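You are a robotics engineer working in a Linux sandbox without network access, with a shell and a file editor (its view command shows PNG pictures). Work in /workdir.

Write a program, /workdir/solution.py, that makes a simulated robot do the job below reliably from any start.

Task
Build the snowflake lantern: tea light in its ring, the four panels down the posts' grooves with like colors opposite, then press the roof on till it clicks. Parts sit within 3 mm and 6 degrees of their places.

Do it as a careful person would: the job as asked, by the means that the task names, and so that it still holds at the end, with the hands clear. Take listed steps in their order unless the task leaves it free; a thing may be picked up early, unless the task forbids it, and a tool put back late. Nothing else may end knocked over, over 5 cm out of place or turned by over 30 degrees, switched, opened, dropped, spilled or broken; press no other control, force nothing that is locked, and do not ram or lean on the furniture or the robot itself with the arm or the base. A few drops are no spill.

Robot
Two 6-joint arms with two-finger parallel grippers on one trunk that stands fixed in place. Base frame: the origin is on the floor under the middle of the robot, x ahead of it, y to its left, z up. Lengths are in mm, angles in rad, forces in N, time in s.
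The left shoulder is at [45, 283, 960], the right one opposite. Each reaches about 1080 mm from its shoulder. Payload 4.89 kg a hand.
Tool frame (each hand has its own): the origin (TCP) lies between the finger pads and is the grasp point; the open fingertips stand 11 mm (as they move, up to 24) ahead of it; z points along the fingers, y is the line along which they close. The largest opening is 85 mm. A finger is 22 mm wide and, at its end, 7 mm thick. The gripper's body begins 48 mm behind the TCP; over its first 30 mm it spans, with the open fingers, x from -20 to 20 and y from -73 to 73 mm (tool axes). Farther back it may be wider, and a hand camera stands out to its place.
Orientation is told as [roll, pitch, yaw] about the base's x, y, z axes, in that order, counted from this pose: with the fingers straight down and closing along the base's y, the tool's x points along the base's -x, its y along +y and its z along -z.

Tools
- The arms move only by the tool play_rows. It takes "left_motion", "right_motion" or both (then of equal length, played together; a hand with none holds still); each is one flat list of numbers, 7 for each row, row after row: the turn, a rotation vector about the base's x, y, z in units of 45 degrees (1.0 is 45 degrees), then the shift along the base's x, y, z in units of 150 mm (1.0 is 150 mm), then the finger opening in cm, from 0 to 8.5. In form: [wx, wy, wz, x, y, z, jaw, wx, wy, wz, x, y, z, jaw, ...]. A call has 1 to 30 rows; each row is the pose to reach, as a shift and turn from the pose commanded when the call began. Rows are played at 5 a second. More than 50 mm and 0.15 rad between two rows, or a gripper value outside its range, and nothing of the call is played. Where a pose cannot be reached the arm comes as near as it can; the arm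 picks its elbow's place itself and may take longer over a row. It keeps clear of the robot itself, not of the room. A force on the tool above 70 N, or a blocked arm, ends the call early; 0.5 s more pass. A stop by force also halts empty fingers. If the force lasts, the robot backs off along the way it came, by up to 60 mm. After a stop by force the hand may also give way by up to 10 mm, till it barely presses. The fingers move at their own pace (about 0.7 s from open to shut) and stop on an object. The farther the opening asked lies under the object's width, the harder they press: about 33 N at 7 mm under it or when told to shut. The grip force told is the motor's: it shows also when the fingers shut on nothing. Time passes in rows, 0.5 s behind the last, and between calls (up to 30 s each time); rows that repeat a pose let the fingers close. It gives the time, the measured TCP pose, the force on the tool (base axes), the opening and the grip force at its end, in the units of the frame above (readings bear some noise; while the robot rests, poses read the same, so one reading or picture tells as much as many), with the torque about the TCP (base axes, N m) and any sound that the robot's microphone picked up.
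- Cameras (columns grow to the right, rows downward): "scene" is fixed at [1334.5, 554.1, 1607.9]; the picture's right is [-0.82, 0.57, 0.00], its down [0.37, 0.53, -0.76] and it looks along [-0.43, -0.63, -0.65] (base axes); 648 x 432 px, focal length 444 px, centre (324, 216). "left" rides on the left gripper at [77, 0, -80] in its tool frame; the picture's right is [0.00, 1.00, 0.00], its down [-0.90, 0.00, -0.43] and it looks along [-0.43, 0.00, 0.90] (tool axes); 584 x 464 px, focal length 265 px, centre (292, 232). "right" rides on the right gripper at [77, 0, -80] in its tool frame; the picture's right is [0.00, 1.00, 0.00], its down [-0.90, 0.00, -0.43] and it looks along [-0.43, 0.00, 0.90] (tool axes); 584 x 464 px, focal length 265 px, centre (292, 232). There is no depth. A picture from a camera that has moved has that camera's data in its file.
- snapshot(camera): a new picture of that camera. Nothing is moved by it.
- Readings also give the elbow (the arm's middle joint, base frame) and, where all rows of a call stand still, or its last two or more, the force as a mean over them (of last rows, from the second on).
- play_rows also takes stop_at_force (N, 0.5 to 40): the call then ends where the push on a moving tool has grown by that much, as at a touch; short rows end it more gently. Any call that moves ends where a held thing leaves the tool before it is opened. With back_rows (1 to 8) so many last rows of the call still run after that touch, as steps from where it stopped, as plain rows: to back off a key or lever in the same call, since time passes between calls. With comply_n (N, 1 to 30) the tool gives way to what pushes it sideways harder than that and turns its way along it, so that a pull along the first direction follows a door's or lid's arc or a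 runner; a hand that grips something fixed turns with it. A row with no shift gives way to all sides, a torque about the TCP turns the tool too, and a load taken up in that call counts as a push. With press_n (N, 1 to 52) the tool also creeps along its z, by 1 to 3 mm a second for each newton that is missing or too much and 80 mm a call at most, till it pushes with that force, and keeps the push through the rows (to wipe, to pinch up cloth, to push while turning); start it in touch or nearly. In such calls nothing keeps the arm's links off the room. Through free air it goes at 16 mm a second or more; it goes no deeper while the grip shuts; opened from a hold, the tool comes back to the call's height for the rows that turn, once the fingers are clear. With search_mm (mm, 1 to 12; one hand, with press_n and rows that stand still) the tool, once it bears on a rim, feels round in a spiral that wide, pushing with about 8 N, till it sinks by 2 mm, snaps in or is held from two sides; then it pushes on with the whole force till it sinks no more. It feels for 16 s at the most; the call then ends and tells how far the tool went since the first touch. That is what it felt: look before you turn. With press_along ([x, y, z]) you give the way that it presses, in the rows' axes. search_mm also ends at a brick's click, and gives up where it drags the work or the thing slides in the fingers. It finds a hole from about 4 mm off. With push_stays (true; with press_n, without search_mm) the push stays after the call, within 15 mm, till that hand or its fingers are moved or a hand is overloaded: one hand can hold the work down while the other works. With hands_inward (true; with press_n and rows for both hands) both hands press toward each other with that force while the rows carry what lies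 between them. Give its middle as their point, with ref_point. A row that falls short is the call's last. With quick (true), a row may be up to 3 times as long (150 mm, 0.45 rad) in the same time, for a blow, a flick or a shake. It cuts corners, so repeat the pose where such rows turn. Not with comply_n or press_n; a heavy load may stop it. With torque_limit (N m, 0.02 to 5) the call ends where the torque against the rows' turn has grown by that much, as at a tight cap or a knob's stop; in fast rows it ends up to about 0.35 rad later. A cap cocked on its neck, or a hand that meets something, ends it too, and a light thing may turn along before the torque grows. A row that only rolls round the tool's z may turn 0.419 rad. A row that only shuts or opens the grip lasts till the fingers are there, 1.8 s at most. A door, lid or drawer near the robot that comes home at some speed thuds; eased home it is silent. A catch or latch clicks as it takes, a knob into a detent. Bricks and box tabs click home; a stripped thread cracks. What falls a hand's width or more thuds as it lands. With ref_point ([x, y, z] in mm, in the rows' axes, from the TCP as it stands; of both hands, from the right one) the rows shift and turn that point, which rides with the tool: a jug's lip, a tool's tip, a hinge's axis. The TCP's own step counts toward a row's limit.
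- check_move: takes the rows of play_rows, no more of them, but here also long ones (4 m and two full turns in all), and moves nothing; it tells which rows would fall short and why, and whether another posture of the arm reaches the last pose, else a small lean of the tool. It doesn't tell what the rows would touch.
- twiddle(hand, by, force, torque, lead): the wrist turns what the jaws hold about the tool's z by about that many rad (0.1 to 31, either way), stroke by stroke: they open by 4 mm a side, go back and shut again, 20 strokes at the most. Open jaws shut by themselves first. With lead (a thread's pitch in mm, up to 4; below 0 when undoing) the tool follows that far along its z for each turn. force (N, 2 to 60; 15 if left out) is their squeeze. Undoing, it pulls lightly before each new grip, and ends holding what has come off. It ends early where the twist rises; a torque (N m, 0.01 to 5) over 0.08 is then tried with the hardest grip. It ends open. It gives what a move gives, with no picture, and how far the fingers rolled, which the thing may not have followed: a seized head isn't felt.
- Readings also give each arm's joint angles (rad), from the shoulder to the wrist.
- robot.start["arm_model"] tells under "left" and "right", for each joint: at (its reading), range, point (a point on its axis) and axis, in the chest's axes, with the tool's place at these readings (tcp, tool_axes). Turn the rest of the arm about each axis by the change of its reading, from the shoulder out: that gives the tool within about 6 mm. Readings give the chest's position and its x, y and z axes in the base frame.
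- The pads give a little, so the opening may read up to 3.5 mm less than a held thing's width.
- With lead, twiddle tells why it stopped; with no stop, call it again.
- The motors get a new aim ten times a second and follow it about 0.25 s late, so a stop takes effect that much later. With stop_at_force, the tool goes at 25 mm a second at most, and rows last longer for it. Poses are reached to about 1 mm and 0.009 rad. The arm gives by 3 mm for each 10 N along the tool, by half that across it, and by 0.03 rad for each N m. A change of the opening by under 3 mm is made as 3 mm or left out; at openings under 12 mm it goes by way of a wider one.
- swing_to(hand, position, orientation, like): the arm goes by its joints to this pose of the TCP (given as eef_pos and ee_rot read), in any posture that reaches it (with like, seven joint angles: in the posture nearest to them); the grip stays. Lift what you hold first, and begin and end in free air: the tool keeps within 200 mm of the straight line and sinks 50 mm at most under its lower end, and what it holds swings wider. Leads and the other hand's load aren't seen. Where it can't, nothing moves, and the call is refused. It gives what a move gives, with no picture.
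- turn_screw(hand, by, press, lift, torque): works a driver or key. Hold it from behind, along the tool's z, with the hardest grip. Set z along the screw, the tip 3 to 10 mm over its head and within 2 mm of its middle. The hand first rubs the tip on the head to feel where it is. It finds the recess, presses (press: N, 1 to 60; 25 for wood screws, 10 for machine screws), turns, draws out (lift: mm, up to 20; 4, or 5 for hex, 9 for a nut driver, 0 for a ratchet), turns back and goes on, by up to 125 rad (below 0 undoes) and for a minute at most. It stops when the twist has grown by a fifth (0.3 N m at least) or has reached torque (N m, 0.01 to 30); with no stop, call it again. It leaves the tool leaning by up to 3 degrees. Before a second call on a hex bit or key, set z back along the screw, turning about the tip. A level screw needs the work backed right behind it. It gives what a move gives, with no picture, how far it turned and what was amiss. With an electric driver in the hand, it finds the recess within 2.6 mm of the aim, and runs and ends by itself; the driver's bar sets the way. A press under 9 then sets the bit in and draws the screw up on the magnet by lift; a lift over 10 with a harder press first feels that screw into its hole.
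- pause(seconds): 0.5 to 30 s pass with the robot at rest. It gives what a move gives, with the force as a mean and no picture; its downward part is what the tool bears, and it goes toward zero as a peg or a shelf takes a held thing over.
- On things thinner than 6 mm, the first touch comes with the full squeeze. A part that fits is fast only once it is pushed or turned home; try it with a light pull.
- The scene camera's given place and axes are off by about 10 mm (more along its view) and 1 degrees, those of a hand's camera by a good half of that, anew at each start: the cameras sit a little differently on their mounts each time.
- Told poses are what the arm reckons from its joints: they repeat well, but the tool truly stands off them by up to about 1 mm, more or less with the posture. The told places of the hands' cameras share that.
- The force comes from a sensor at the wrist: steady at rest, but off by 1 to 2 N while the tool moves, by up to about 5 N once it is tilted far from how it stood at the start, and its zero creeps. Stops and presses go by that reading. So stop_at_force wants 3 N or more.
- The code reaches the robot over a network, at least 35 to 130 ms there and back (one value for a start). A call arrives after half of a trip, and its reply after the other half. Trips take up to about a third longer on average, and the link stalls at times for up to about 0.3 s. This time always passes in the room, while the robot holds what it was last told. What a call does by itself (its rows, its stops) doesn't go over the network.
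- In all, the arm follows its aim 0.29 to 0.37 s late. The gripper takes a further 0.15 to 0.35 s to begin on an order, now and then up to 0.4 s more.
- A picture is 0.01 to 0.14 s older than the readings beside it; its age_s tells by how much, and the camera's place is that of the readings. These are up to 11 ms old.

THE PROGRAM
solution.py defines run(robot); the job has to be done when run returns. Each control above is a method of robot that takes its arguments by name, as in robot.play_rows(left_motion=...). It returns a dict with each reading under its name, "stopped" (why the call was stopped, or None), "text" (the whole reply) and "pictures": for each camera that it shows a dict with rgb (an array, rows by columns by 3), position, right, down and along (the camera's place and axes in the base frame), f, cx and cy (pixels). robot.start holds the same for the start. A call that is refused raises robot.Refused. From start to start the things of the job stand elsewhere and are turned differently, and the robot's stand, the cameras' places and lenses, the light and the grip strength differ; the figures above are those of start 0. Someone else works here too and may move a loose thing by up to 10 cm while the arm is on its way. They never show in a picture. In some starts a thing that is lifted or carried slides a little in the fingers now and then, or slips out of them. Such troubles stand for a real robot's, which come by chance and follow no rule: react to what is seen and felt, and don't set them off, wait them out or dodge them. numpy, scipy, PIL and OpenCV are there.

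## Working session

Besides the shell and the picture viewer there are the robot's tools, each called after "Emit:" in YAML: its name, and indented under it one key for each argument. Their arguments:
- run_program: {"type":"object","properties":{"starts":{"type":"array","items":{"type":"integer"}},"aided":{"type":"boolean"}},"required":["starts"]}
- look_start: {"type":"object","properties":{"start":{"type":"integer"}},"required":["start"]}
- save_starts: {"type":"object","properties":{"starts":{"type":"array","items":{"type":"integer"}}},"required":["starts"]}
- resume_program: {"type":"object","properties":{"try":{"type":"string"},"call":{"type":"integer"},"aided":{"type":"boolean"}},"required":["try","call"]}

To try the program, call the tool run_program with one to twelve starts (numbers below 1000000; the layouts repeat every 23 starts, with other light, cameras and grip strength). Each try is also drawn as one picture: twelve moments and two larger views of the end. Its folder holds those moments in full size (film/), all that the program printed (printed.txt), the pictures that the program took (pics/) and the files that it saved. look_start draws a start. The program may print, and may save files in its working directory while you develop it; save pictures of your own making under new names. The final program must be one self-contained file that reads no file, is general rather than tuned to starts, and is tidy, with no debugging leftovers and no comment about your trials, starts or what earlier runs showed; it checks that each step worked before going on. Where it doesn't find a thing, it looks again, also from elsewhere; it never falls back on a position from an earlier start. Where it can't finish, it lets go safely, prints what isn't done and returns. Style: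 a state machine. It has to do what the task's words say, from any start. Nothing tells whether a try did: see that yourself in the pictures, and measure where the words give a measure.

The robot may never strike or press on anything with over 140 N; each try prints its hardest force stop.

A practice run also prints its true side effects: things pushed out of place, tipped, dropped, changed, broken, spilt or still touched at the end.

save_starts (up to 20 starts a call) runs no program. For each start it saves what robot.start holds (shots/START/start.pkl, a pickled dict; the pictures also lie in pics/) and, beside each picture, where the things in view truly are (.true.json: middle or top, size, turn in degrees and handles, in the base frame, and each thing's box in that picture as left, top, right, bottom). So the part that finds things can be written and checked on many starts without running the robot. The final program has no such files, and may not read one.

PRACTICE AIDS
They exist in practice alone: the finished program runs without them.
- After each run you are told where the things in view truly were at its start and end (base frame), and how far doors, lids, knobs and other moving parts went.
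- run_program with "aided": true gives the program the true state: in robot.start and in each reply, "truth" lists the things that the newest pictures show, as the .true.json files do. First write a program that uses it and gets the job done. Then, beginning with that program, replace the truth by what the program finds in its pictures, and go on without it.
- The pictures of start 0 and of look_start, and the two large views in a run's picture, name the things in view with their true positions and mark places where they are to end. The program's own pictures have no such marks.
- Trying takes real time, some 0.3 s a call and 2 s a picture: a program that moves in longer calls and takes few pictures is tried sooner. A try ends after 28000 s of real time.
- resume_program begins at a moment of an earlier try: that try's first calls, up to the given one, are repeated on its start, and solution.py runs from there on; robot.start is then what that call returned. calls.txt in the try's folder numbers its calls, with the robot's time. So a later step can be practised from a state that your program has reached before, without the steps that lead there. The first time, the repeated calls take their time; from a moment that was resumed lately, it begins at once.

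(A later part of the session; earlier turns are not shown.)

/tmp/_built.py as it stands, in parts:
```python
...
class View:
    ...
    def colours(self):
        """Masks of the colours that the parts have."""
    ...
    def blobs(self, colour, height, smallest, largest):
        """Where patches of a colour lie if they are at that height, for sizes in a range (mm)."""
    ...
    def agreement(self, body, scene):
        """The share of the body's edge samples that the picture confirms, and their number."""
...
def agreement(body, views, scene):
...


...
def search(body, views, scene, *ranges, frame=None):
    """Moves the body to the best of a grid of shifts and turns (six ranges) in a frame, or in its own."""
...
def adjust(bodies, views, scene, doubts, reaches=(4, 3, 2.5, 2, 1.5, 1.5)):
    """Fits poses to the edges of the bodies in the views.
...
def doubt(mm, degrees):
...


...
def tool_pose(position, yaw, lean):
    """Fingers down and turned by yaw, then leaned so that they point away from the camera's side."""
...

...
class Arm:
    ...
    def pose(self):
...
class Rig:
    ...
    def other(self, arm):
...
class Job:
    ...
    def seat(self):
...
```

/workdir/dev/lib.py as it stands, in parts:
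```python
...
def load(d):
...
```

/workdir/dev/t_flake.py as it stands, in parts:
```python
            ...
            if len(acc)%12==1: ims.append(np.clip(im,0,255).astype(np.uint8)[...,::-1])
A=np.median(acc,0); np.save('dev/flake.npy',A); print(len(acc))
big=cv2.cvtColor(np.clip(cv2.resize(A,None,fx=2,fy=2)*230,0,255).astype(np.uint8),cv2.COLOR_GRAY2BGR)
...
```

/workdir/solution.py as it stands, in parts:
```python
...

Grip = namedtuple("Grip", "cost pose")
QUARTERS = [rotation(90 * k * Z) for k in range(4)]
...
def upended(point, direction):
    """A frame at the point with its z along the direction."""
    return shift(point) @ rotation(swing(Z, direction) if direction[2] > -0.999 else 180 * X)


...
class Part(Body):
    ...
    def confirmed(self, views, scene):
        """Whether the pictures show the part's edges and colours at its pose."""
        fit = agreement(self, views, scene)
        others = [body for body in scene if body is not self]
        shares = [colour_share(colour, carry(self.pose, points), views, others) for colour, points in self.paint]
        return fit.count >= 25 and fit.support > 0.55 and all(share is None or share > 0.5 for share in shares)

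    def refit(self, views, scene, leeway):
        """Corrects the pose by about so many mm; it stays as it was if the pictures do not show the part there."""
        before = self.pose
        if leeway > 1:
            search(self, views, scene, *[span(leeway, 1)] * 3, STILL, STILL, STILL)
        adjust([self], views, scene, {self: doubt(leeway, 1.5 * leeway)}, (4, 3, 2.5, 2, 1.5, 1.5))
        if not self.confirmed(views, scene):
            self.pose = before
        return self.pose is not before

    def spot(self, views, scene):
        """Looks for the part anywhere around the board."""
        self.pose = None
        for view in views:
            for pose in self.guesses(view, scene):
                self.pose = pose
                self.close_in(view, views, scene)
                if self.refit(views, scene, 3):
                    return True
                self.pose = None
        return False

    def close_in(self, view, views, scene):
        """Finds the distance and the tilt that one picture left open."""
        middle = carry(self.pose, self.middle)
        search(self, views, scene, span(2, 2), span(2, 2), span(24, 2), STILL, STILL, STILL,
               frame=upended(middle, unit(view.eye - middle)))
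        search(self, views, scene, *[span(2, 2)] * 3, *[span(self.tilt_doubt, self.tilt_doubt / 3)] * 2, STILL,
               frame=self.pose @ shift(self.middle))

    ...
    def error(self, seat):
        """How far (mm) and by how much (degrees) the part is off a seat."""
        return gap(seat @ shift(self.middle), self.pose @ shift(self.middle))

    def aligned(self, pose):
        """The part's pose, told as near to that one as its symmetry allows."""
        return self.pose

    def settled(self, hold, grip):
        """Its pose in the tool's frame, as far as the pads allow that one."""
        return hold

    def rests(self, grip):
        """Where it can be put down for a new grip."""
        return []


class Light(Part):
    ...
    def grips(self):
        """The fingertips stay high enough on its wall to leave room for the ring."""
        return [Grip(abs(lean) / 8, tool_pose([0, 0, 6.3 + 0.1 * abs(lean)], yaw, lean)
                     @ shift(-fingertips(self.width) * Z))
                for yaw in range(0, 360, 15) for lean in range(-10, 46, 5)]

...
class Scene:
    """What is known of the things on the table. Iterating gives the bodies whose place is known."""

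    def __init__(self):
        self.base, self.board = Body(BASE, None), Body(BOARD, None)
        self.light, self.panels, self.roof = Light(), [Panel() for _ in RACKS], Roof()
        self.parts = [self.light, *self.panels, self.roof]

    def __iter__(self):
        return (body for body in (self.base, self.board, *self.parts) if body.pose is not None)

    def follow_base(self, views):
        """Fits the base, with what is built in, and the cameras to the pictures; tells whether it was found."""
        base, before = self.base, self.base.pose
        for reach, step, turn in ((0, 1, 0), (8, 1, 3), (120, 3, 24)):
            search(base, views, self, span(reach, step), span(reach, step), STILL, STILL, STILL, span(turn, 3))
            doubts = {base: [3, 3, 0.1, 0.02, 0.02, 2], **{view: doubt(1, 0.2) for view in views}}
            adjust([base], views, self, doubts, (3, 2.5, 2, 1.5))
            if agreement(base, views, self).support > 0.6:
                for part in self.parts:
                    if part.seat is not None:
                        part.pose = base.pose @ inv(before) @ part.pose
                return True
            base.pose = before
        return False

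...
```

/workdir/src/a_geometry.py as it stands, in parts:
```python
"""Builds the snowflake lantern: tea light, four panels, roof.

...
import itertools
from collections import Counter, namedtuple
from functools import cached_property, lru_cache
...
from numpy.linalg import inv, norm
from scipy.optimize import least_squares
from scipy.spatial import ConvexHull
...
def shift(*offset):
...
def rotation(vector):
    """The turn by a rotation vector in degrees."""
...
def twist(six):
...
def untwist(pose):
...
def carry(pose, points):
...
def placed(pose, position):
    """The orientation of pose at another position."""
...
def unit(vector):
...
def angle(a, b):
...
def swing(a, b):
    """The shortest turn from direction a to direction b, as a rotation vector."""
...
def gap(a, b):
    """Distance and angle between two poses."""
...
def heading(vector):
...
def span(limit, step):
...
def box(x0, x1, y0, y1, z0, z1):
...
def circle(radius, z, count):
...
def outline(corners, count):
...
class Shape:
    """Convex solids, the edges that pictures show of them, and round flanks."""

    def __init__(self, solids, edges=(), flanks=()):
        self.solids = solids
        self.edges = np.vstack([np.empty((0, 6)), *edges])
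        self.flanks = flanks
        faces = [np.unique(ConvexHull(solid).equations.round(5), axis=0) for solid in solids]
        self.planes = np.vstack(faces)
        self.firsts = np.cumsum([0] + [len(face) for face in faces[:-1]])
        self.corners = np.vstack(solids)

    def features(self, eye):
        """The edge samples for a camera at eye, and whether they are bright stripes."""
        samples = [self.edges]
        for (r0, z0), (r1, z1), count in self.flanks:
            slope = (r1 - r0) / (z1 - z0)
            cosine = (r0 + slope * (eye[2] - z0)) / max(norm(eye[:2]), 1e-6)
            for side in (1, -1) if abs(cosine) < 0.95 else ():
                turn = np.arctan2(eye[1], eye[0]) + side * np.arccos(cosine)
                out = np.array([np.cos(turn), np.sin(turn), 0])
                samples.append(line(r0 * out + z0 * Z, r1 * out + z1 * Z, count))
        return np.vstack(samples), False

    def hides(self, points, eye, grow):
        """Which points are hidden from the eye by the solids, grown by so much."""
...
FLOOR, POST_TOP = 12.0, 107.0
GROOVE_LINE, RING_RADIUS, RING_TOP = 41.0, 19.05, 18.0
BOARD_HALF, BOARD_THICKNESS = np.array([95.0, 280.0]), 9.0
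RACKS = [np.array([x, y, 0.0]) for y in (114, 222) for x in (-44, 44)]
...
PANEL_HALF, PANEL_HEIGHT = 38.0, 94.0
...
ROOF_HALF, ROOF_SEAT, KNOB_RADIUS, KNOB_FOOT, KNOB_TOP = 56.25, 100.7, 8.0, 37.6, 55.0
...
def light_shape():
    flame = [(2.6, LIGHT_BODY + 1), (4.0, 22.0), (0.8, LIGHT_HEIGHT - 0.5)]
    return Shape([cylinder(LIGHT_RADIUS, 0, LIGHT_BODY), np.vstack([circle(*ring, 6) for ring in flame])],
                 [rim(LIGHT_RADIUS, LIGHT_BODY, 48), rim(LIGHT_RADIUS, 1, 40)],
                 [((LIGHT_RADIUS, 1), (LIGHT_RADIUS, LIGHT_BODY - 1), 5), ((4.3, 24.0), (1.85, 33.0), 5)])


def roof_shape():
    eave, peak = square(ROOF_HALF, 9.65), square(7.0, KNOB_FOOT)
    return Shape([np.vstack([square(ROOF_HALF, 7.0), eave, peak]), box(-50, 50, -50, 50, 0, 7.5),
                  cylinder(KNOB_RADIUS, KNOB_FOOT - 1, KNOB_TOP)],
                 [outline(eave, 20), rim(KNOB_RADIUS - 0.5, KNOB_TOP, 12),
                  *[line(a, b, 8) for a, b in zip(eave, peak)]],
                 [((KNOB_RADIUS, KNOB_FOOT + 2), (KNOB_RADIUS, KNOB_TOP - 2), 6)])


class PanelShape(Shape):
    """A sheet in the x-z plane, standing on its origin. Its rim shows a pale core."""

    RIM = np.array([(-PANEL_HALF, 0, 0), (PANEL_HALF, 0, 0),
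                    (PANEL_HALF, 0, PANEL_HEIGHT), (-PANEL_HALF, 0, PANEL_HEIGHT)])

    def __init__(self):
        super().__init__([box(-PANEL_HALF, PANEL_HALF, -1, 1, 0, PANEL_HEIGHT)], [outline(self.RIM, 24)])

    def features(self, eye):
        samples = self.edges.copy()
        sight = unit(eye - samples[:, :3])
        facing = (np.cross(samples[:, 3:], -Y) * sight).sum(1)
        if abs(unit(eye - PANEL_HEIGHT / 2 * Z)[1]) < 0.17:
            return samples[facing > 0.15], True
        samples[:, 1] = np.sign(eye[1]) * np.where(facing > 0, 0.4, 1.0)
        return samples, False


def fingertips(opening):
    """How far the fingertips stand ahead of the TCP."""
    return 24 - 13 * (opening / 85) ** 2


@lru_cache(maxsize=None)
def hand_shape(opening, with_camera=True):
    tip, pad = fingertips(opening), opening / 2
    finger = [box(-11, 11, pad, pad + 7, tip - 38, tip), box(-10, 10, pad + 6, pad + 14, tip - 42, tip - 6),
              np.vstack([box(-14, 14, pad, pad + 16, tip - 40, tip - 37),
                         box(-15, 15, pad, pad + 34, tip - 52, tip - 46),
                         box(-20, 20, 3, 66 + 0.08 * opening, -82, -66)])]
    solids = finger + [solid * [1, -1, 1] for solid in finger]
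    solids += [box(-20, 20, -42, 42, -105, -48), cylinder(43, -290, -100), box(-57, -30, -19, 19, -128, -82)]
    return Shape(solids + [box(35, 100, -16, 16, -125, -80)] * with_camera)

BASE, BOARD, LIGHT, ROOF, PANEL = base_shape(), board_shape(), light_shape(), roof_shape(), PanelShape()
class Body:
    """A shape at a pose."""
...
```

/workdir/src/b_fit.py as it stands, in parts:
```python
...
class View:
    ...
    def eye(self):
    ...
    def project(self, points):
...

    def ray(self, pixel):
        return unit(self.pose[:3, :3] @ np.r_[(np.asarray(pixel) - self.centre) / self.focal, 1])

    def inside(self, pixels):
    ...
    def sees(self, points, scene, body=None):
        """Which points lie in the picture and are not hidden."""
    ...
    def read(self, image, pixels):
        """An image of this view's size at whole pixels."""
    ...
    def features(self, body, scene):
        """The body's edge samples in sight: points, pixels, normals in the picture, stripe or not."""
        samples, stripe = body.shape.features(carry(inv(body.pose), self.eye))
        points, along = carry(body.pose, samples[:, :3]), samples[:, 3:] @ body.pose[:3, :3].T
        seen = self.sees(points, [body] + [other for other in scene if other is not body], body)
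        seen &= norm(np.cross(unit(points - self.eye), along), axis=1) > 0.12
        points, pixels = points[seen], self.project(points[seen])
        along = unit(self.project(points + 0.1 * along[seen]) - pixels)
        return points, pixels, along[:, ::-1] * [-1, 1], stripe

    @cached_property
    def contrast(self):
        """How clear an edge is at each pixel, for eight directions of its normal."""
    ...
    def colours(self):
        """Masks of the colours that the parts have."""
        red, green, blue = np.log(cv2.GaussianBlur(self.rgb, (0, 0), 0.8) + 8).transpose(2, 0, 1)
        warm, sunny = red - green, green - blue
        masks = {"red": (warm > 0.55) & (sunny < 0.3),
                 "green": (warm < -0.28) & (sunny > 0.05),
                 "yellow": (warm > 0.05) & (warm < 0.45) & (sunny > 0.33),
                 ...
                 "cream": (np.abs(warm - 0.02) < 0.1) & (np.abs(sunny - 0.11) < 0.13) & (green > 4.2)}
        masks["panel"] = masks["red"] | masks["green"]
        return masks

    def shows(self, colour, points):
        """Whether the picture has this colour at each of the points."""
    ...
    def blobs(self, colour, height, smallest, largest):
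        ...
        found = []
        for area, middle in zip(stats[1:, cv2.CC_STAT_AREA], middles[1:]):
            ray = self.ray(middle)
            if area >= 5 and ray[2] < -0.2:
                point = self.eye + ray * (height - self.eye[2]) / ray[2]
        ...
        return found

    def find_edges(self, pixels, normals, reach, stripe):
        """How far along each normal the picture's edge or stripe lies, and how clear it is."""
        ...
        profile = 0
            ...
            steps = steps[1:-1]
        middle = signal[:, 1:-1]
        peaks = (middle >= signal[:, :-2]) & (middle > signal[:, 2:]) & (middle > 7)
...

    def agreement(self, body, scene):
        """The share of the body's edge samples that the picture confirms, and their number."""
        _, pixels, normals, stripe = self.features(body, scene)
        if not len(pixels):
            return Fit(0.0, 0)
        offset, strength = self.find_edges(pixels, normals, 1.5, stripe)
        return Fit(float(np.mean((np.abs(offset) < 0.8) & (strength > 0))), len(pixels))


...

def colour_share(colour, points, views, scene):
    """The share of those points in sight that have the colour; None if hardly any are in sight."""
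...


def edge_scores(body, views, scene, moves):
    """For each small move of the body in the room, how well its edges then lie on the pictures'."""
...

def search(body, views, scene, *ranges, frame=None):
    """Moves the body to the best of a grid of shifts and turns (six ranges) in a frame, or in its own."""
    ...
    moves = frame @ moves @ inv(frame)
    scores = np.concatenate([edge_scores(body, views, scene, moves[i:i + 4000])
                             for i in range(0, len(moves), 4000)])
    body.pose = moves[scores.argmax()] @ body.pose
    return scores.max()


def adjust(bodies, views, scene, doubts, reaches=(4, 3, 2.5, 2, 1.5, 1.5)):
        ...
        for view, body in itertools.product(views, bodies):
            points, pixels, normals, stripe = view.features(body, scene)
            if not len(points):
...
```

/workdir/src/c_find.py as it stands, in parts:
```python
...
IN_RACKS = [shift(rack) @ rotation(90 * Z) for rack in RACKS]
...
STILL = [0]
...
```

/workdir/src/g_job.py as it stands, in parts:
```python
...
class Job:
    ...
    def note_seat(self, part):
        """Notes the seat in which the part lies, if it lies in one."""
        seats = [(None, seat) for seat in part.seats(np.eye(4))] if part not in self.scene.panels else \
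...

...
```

View /workdir/v/b.png

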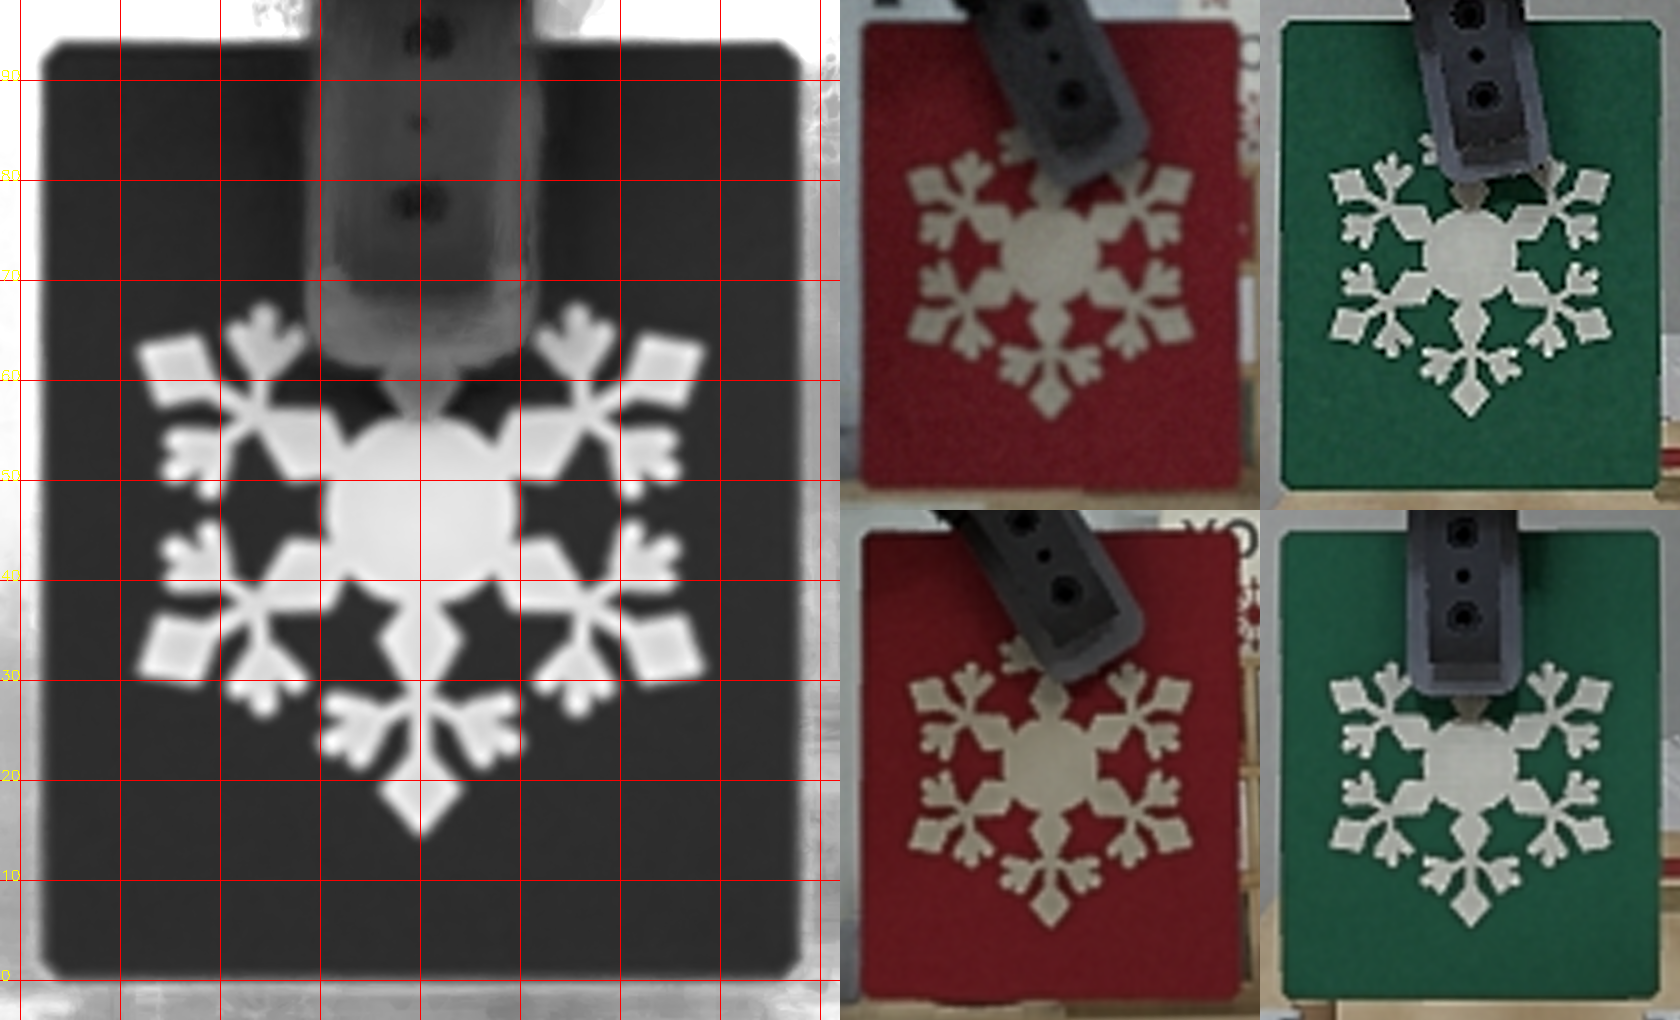

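View /workdir/v/a.png

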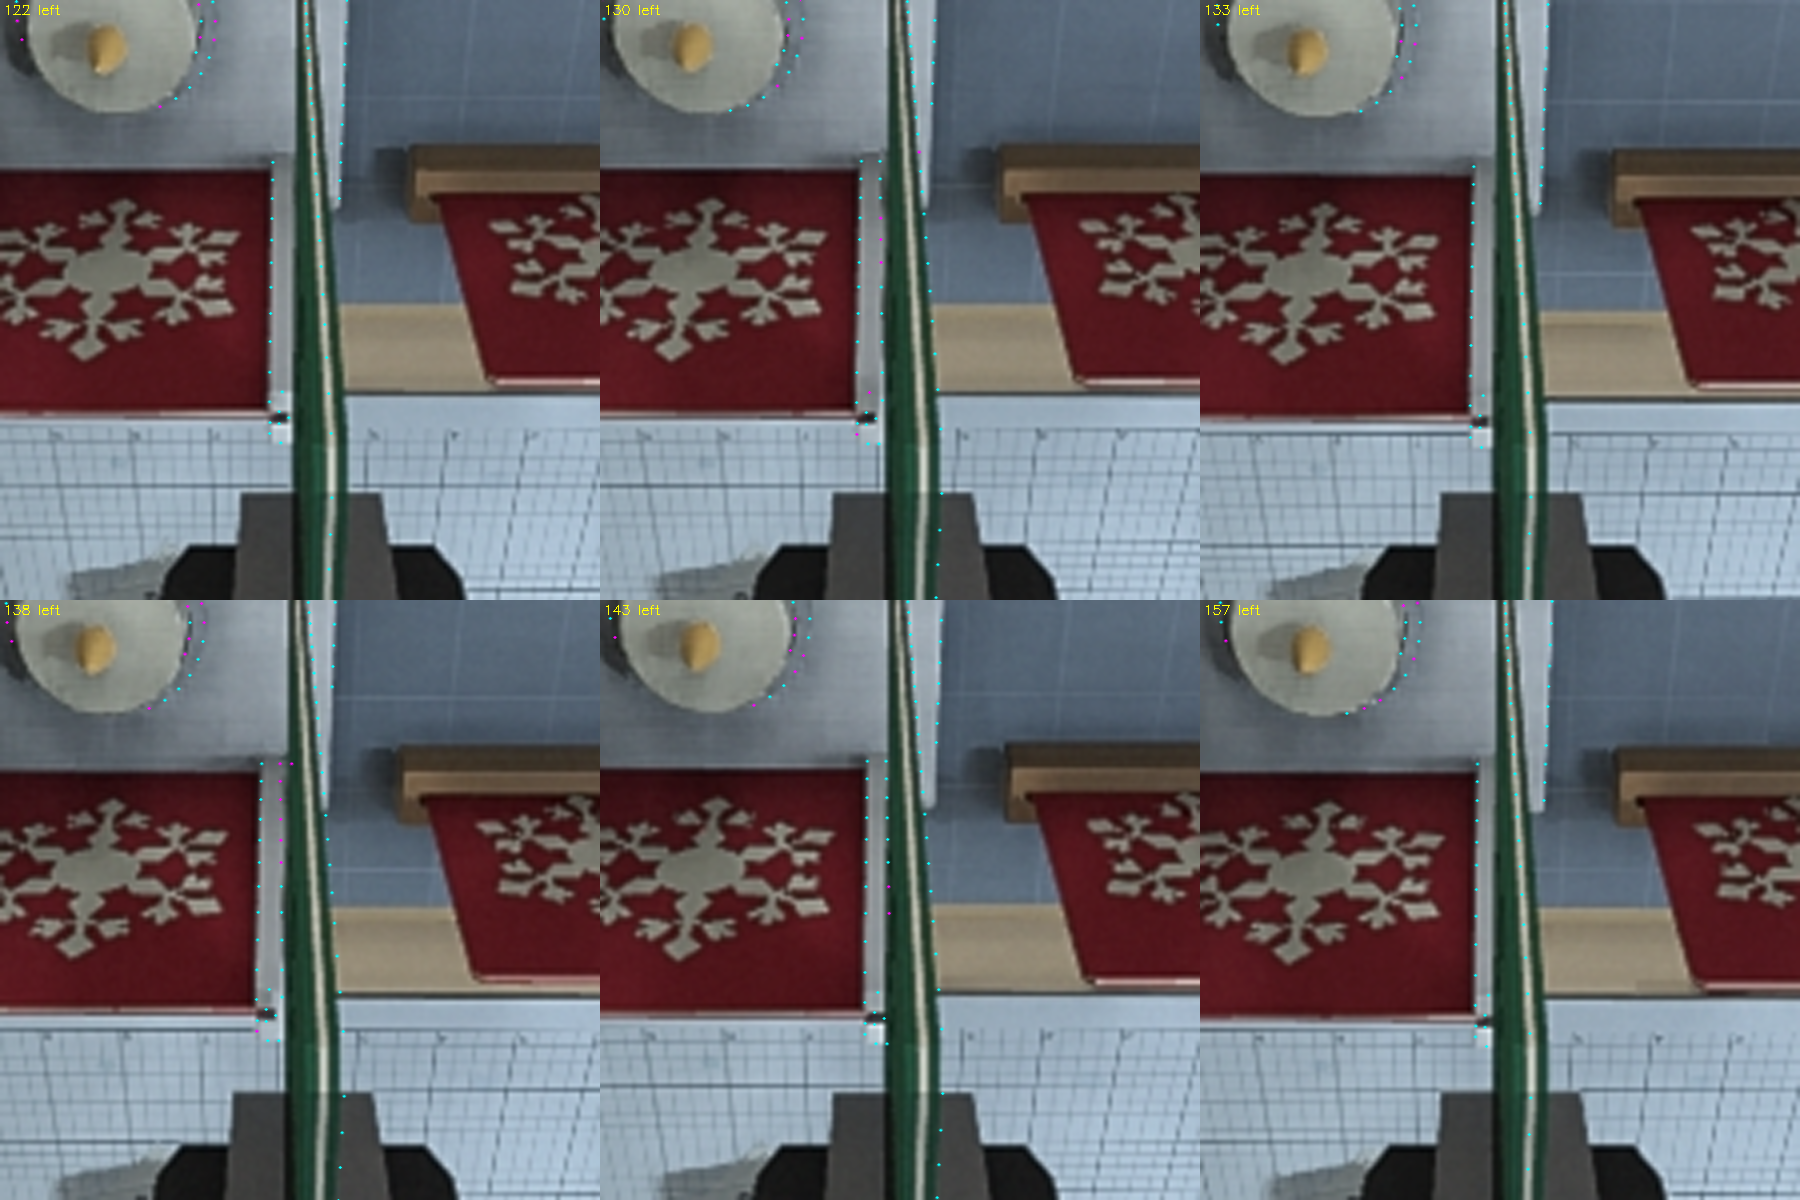

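```bash
cd /workdir && cp -r src /tmp/src_013 && python3 - <<'E'
import numpy as np
A=np.load('dev/flake.npy'); xs,zs=np.meshgrid(np.arange(-42,42,0.2),np.arange(98,-4,-0.2))
m=(A>0.6)&(zs<47)&(np.hypot(xs,zs-47)<35)
print('spread',np.sqrt((xs[m]**2).mean()),np.sqrt(((zs[m]-47)**2).mean()))
p='src/a_geometry.py'; s=open(p).read()
s=s.replace('''    """Convex solids, the edges that pictures show of them, and round flanks."""

    def __init__(self, solids, edges=(), flanks=()):
        self.solids = solids
        self.edges = np.vstack([np.empty((0, 6)), *edges])
        self.flanks = flanks
''','''    """Convex solids with what pictures show of them: edges, round flanks and points of known colour."""

    def __init__(self, solids, edges=(), flanks=(), paint=None):
        self.solids, self.flanks, self.paint = solids, flanks, paint or {}
        self.edges = np.vstack([np.empty((0, 6)), *edges])
''')
s=s.replace('''        """The edge samples for a camera at eye, and whether they are bright stripes."""''','''        """The edge samples for a camera at eye, and which of them show as pale stripes."""''')
s=s.replace('''        return np.vstack(samples), False

''','''        samples = np.vstack(samples)
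        return samples, np.zeros(len(samples), bool)

    def painted(self, eye):
        """For each colour, the points that have it for a camera at eye."""
        return self.paint

''')
s=s.replace('''((4.3, 24.0), (1.85, 33.0), 5)])''','''((4.3, 24.0), (1.85, 33.0), 5)],
                 {"yellow": np.outer((21, 23, 25, 27), Z), "cream": circle(13, 12, 12)})''')
s=s.replace('''(KNOB_RADIUS, KNOB_TOP - 2), 6)])''','''(KNOB_RADIUS, KNOB_TOP - 2), 6)],
                 {"yellow": np.vstack([circle(44, 12, 16), circle(28, 20, 8)])})''')
a=s.index('class PanelShape'); b=s.index('def fingertips')
s=s[:a]+'''class PanelShape(Shape):
    """A sheet in the x-z plane, standing on its origin, with a pale snowflake and a pale core."""

    MIDDLE = np.array([0, 0, PANEL_HEIGHT / 2])
    RIM = np.array([(-1, 0, -1), (1, 0, -1), (1, 0, 1), (-1, 0, 1)]) * [PANEL_HALF, 0, PANEL_HEIGHT / 2]
    FLAKE_SPREAD = 13.7

    def __init__(self):
        def sixfold(*spots):
            return np.array([carry(rotation((turn + 60 * k) * Y), radius * Z) for radius, turn in spots for k in range(6)])

        flake = sixfold((5, 30), (13, 0), (28, 0), (23, 17), (23, -17))
        ground = np.vstack([sixfold((15, 30), (30, 30)), outline(self.RIM * [0.9, 0, 0.92], 6)[:, :3]])
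        super().__init__([box(-PANEL_HALF, PANEL_HALF, -1, 1, 0, PANEL_HEIGHT)], [outline(self.RIM + self.MIDDLE, 24)],
                         paint={"pale": flake + self.MIDDLE, "panel": ground + self.MIDDLE})

    def features(self, eye):
        samples = self.edges.copy()
        sight = eye - samples[:, :3]
        facing = (np.cross(samples[:, 3:], -Y) * sight).sum(1)
        breadth = 2 * facing / np.hypot(facing, eye[1]) / norm(sight, axis=1)
        edge_on = abs(unit(eye - self.MIDDLE)[1]) < 0.17
        stripes = (breadth > 0.01) | edge_on
        samples[:, 1] = np.sign(eye[1]) * np.where(facing > 0, 0.4, 1.0) * ~stripes
        shown = ~stripes | (facing > 0.15 * norm(sight, axis=1))
        return samples[shown], stripes[shown]

    def painted(self, eye):
        if abs(unit(eye - self.MIDDLE)[1]) < 0.3:
            return {}
        return {colour: points + np.sign(eye[1]) * Y for colour, points in self.paint.items()}


'''+s[b:]
open(p,'w').write(s)

p='src/b_fit.py'; s=open(p).read()
s=s.replace('''    def ray(self, pixel):
        return unit(self.pose[:3, :3] @ np.r_[(np.asarray(pixel) - self.centre) / self.focal, 1])
''','''    def rays(self, pixels):
        return unit(np.c_[(pixels - self.centre) / self.focal, np.ones(len(pixels))] @ self.pose[:3, :3].T)
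''')
s=s.replace('''        samples, stripe = body.shape.features(carry(inv(body.pose), self.eye))''','''        samples, stripes = body.shape.features(carry(inv(body.pose), self.eye))''')
s=s.replace('''        return points, pixels, along[:, ::-1] * [-1, 1], stripe
''','''        return points, pixels, along[:, ::-1] * [-1, 1], stripes[seen]

    def paint(self, body, scene):
        """For each of the body's colours, its points in sight."""
        others = [other for other in scene if other is not body]
        for colour, points in body.shape.painted(carry(inv(body.pose), self.eye)).items():
            points = carry(body.pose, points)
            yield colour, points[self.sees(points, others)]
''')
s=s.replace('''        masks["panel"] = masks["red"] | masks["green"]
''','''        masks["panel"] = masks["red"] | masks["green"]
        masks["pale"] = ~masks["panel"]
''')
s=s.replace('''        for area, middle in zip(stats[1:, cv2.CC_STAT_AREA], middles[1:]):
            ray = self.ray(middle)
''','''        for area, ray in zip(stats[1:, cv2.CC_STAT_AREA], self.rays(middles[1:])):
''')
a=s.index('    def find_edges'); b=s.index('        middle = signal[:, 1:-1]')
s=s[:a]+'''    def find_edges(self, pixels, normals, reach, stripes):
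        """How far along each normal the picture's edge or stripe lies, and how clear it is."""
        steps = span(reach + 2.5, 0.5)
        profile = 0
        for aside in (-1, 0, 1):
            at = (pixels + aside * normals[:, ::-1] * [-1, 1])[:, None] + steps[:, None] * normals[:, None]
            profile += cv2.remap(self.rgb, at.astype(np.float32), None, cv2.INTER_CUBIC,
                                 borderMode=cv2.BORDER_REPLICATE) / 3
        pale, steps = profile.min(2), steps[3:-3]
        ridge = np.maximum(pale[:, 3:-3] - (pale[:, :-6] + pale[:, 6:]) / 2, 0)
        ridge *= pale[:, 3:-3] > np.maximum(pale[:, :-6], pale[:, 6:]) - 0.5 * ridge
        signal = np.where(stripes[:, None], ridge, norm(profile[:, 4:-2] - profile[:, 2:-4], axis=2))
'''+s[b:]
s=s.replace("stripe = self.features","stripes = self.features").replace("1.5, stripe)","1.5, stripes)").replace("stripe = view.features","stripes = view.features").replace("reach, stripe)","reach, stripes)")
a=s.index('def colour_share'); b=s.index('def search')
s=s[:a]+'''def colour_shares(body, views, scene, moves=np.eye(4)[None]):
    """For each of the body's colours in sight, and each small move in the room, the share of points that show it."""
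    hits = defaultdict(list)
    for view in views:
        for colour, points in view.paint(body, scene):
            hits[colour].append(view.shows(colour, moved(moves, points)))
    hits = {colour: np.hstack(found) for colour, found in hits.items()}
    return {colour: found.mean(1) for colour, found in hits.items() if found.shape[1] >= 3}


def moved(moves, points):
    return points @ moves[:, :3, :3].transpose(0, 2, 1) + moves[:, None, :3, 3]


def match(body, views, scene, moves):
    """For each small move of the body in the room, how well its edges and colours then match the pictures."""
    total, count = np.zeros(len(moves)), 0
    for view in views:
        points, _, normals, _ = view.features(body, scene)
        every = max(1, len(points) // 150)
        points, normals = points[::every], normals[::every]
        direction = np.rint(np.arctan2(normals[:, 1], normals[:, 0]) * 8 / np.pi).astype(int) % 8
        pixels = view.project(moved(moves, points))
        at = np.clip(np.rint(pixels), 0, view.size - 1).astype(int)
        total += (view.contrast[at[..., 1], at[..., 0], direction] * view.inside(pixels)).sum(1)
        count += len(points)
    shares = colour_shares(body, views, scene, moves)
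    return total / max(count, 1) + (np.prod(list(shares.values()), axis=0) if shares else 0)


'''+s[b:]
s=s.replace('''    scores = np.concatenate([edge_scores(body, views, scene, moves[i:i + 4000])
                             for i in range(0, len(moves), 4000)])
''','''    scores = np.concatenate([match(body, views, scene, moves[i:i + 4000]) for i in range(0, len(moves), 4000)])
    scores -= 0.02 * norm(grid / np.maximum(np.abs(grid).max(0), 1), axis=1)
''')
open(p,'w').write(s)
p='src/a_geometry.py'; s=open(p).read()
s=s.replace("from collections import Counter, namedtuple","from collections import Counter, defaultdict, namedtuple").replace("from scipy.optimize","from scipy.ndimage import binary_dilation, binary_fill_holes, label\nfrom scipy.optimize")
open(p,'w').write(s)
E
```

```text
spread 14.017679907092829 13.946878710632063
```

```bash
cd /workdir && sed -i 's/FLAKE_SPREAD = 13.7/FLAKE_SPREAD = 14.0/' src/a_geometry.py && cat > src/e_parts.py <<'E'

# ---------------------------------------------------------------- the parts

Grip = namedtuple("Grip", "cost pose")
QUARTERS = [rotation(90 * k * Z) for k in range(4)]
GROOVES = [quarter @ shift(0, GROOVE_LINE, FLOOR) for quarter in QUARTERS]


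def upended(point, direction):
    """A frame at the point with its z along the direction."""
    return shift(point) @ rotation(swing(Z, direction) if direction[2] > -0.999 else 180 * X)


class Part(Body):
    """A thing to be built in. Its pose is None while it is carried, or its place is unknown.

    Seats are told in the base's frame, rests in the board's, grips as tool poses in the part's frame.
    Each kind has its width in the fingers, the opening that takes it, the height of its seat's mouth,
    and the distance that it can slide in the fingers without falling.
    """

    purity, held_doubts, held_spins = 0.5, [2, 2, 2, 1.5, 1.5, 3], STILL

    def __init__(self, shape, name):
        super().__init__(shape, None)
        self.name, self.seat = name, None

    @property
    def centre(self):
        return carry(self.pose, self.middle)

    def in_sight(self, views, scene):
        return agreement(self, views, scene).count >= 20

    def confirmed(self, views, scene):
        """Whether the pictures show the part's edges and colours at its pose."""
        fit, shares = agreement(self, views, scene), colour_shares(self, views, scene)
        return fit.count >= 20 and fit.support > 0.55 and all(share > self.purity for share in shares.values())

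    def refit(self, views, scene, leeway):
        """Corrects the pose by about so many mm; it stays as it was if the pictures do not show the part there."""
        before = self.pose
        if leeway > 1:
            search(self, views, scene, *[span(leeway, 1)] * 3, STILL, STILL, STILL)
        adjust([self], views, scene, {self: doubt(leeway, 1.5 * leeway)})
        if not self.confirmed(views, scene):
            self.pose = before
        return self.pose is not before

    def spot(self, views, scene):
        """Looks for the part anywhere around the board."""
        self.pose = None
        for view in views:
            for pose in self.guesses(view, scene):
                self.pose = pose
                self.close_in(view, views, scene)
                if self.refit(views, scene, 3) and self.identify(views, scene):
                    return True
                self.pose = None
        return False

    def close_in(self, view, views, scene):
        """Finds the distance and the tilt that one picture left open."""
        search(self, views, scene, span(2, 2), span(2, 2), span(24, 2), STILL, STILL, STILL,
               frame=upended(self.centre, unit(view.eye - self.centre)))
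        search(self, views, scene, *[span(2, 2)] * 3, *self.tilts, frame=self.pose @ shift(self.middle))

    def identify(self, views, scene):
        """Whether all the colours that mark the part are in sight."""
        return len(colour_shares(self, views, scene)) == len(self.shape.paint)

    def patches(self, view, colour, scene, smallest, largest):
        found = view.blobs(colour, scene.board.pose[2, 3] + self.middle[2], smallest, largest)
        return [point for point in found if scene.includes(point)]

    def error(self, seat):
        """How far (mm) and by how much (degrees) the part is off a seat."""
        return gap(seat @ shift(self.middle), self.pose @ shift(self.middle))

    def note_seat(self, base):
        """Notes the seat in which the part lies, if it lies in one."""
        fitting = [seat for seat in self.all_seats if np.less(self.error(base.pose @ seat), (3, 5)).all()]
        self.seat = fitting[0] if fitting else None

    def aligned(self, pose):
        """The part's pose, told as near to that one as its symmetry allows."""
        return self.pose

    def settled(self, hold, grip):
        """Its pose in the tool's frame, as far as the pads allow that one."""
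        return hold

    def seats(self, grip):
        return self.all_seats

    def rests(self, grip):
        """Where it can be put down for a new grip."""
        return [shift(x, y, 0) @ placed(seat, 0)
                for x in (-55, 0, 55) for y in (-240, -180, -120) for seat in self.seats(grip)]


def best_poses(scored, count):
    return [pose for _, pose in sorted(scored, key=lambda item: -item[0])[:count]]


class Light(Part):
    middle, tilts = np.array([0, 0, 23.0]), (span(15, 5), span(15, 5), STILL)
    width, opening, mouth, slack = 37.0, 50.0, RING_TOP, 10.0
    all_seats = [shift(FLOOR * Z) @ quarter for quarter in QUARTERS]
    AXES = [Z] + [rotation(turn * Z)[:3, :3] @ rotation(tilt * Y)[:3, 2]
                  for tilt, step in ((22, 60), (90, 20)) for turn in range(0, 360, step)]

    def __init__(self):
        super().__init__(LIGHT, "tea light")

    def guesses(self, view, scene):
        scored = []
        for flame in self.patches(view, "yellow", scene, 2.5, 15):
            if view.shows("cream", flame + circle(9, -7, 12)).mean() < 0.4 or not view.sees(flame[None], scene)[0]:
                continue
            for axis in self.AXES:
                body = Body(LIGHT, upended(flame, axis) @ shift(-self.middle))
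                score = search(body, [view], scene, span(3, 1), span(3, 1), span(20, 20), STILL, STILL, STILL,
                               frame=upended(flame, unit(view.eye - flame)))
                scored.append((score, body.pose))
        return best_poses(scored, 4)

    def error(self, seat):
        return gap(seat @ shift(8 * Z), self.pose @ shift(8 * Z))[0], angle(seat[:3, 2], self.pose[:3, 2])

    def aligned(self, pose):
        return self.pose @ rotation(heading((inv(self.pose) @ pose)[:3, 0]) * Z)

    def grips(self):
        """The fingertips stay high enough on its wall to leave room for the ring."""
        return [Grip(abs(lean) / 8, tool_pose([0, 0, 6.3 + 0.1 * abs(lean)], yaw, lean)
                     @ shift(-fingertips(self.width) * Z))
                for yaw in range(0, 360, 15) for lean in range(-10, 46, 5)]

    def seats(self, grip):
        """The fingers close toward the gaps between the posts."""
        return [seat @ rotation(-heading(grip[:3, 1]) * Z) for seat in self.all_seats]


class Roof(Part):
    middle, tilts = np.array([0, 0, 20.0]), (span(9, 3), span(9, 3), STILL)
    width, opening, mouth, slack = 2 * KNOB_RADIUS, 36.0, POST_TOP, 16.0
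    all_seats = [shift(ROOF_SEAT * Z) @ quarter for quarter in QUARTERS]
    held_spins = span(10, 1)

    def __init__(self):
        super().__init__(ROOF, "roof")

    def guesses(self, view, scene):
        scored = []
        for patch in self.patches(view, "yellow", scene, 40, 170):
            body = Body(ROOF, shift(patch - self.middle))
            score = search(body, [view], scene, span(33, 3), span(33, 3), STILL, STILL, STILL, span(45, 3))
            scored.append((score, body.pose))
        return best_poses(scored, 2)

    def grips(self):
        return [Grip(lean / 6, tool_pose([0, 0, KNOB_FOOT + 2 + 0.15 * lean], yaw, lean)
                     @ shift(-fingertips(self.width) * Z))
                for yaw in range(0, 360, 15) for lean in range(0, 36, 5)]


class Panel(Part):
    middle, tilts = PANEL.MIDDLE, (span(12, 3), span(4, 2), span(12, 3))
    width, opening, mouth, slack = 2.0, 24.0, POST_TOP, 44.0
    all_seats = [groove @ turn for groove in GROOVES for turn in QUARTERS[::2]]
    purity, held_doubts = 0.7, [4, 0.7, 4, 0.15, 4, 0.15]

    def __init__(self):
        super().__init__(PANEL, "panel")
        self.colour = self.groove = None

    def stand_in(self, place, views, scene):
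        """Looks for the panel in a rack or a pair of grooves."""
        self.pose = place
        search(self, views, scene, span(8, 1), span(2, 1), span(2, 2), span(3, 1.5), STILL, STILL)
        if not (self.refit(views, scene, 1) and self.identify(views, scene)):
            self.pose = None
        return self.pose is not None

    def spot(self, views, scene):
        places = [scene.board.pose @ rack for rack in IN_RACKS] + [scene.base.pose @ groove for groove in GROOVES]
        return any(self.stand_in(place, views, scene) for place in places) or super().spot(views, scene)

    def guesses(self, view, scene):
        """Distance and slant follow from the size and the squash of a snowflake in the picture."""
        holes = binary_fill_holes(view.colours["panel"]) & view.colours["pale"]
        labels, count = label(binary_dilation(holes, iterations=2))
        scored = []
        for pixels in (np.argwhere(holes & (labels == k + 1))[:, ::-1] for k in range(count)):
            if len(pixels) < 150:
                continue
            rays = view.rays(pixels)
            sight = upended(view.eye, unit(rays.mean(0)))
            (narrow, wide), axes = np.linalg.eigh(np.cov((rays @ sight[:3, :2]).T))
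            flake = sight @ shift(PANEL.FLAKE_SPREAD / np.sqrt(wide) * Z)
            slant = np.degrees(np.arccos(np.sqrt(narrow / wide))) * np.r_[axes[:, 1], 0]
            for side in (1, -1) if scene.includes(flake[:3, 3]) and not scene.taken(flake[:3, 3], self) else ():
                frame = flake @ rotation(side * slant) @ rotation(90 * X)
                body = Body(PANEL, frame @ shift(-self.middle))
                score = search(body, [view], [], *[span(2, 2)] * 3, STILL, span(90, 4), STILL, frame=frame)
                upright = rotation(180 * Y * (body.pose[2, 2] < 0))
                scored.append((score, body.pose @ shift(self.middle) @ upright @ shift(-self.middle)))
        return best_poses(scored, 4)

    def identify(self, views, scene):
        """Makes sure that it is not another panel, and notes its colour."""
        if not super().identify(views, scene) or scene.taken(self.centre, self):
            return False
        ground = [(view, dict(view.paint(self, scene)).get("panel", np.empty((0, 3)))) for view in views]
        self.colour = max(("red", "green"), key=lambda name: sum(view.shows(name, at).sum() for view, at in ground))
        self.name = self.colour + " panel"
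        return True

    def note_seat(self, base):
        super().note_seat(base)
        if self.seat is not None:
            self.groove = int(np.argmin([gap(self.seat, groove)[0] for groove in GROOVES]))

    def settled(self, hold, grip):
        """It lies flat between the pads."""
        return twist(untwist(hold @ grip) * [1, 0, 1, 0, 1, 0]) @ inv(grip)

    def grips(self):
        """A deep grip is surer; the fingers cross the top edge near its middle."""
        return [Grip(lean / 10 + extra, shift(0, 0, PANEL_HEIGHT - depth) @ rotation(yaw * Z)
                     @ tool_pose(lean * (depth - 10) / 80 * X, 0, lean))
                for depth, extra in ((20, 0), (8, 2)) for yaw in (0, 180) for lean in range(0, 36, 5)]

    def seats(self, grip):
        return [GROOVES[self.groove] @ turn for turn in QUARTERS[::2]]

    def rests(self, grip):
        return [rack @ turn for rack in IN_RACKS for turn in QUARTERS[::2]]


class Scene:
    """What is known of the things on the table. Iterating gives the bodies whose place is known."""

    def __init__(self):
        self.base, self.board = Body(BASE, None), Body(BOARD, None)
        self.light, self.panels, self.roof = Light(), [Panel() for _ in RACKS], Roof()
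        self.parts = [self.light, *self.panels, self.roof]

    def __iter__(self):
        return (body for body in (self.base, self.board, *self.parts) if body.pose is not None)

    def without(self, part):
        return [body for body in self if body is not part]

    @property
    def top(self):
        return max(carry(body.pose, body.shape.corners)[:, 2].max() for body in self)

    def includes(self, point):
        """Whether the point is on or around the board."""
        return (np.abs(carry(inv(self.board.pose), point) - 50 * Z) < [*BOARD_HALF + 200, 120]).all()

    def taken(self, point, panel):
        """Whether another panel has its middle at this point."""
        return any(norm(other.centre - point) < 15 for other in self.without(panel) if other.shape is PANEL)

    def follow_base(self, views):
        """Fits the base, with what is built in, and the cameras to the pictures; tells whether it was found."""
        base, before = self.base, self.base.pose
        for reach, step, turn in ((0, 1, 0), (8, 1, 3), (120, 3, 24)):
            search(base, views, self, span(reach, step), span(reach, step), STILL, STILL, STILL, span(turn, 3))
            doubts = {base: [3, 3, 0.1, 0.02, 0.02, 2], **{view: doubt(1, 0.2) for view in views}}
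            adjust([base], views, self, doubts, (3, 2.5, 2, 1.5))
            if agreement(base, views, self).support > 0.6:
                for part in self.parts:
                    if part.seat is not None:
                        part.pose = base.pose @ part.seat
                return True
            base.pose = before
        return False
E
python3 - <<'E'
p='/workdir/src/c_find.py'; s=open(p).read()
print(s.count('PANEL_FACE'))
E
```

```text
2
```

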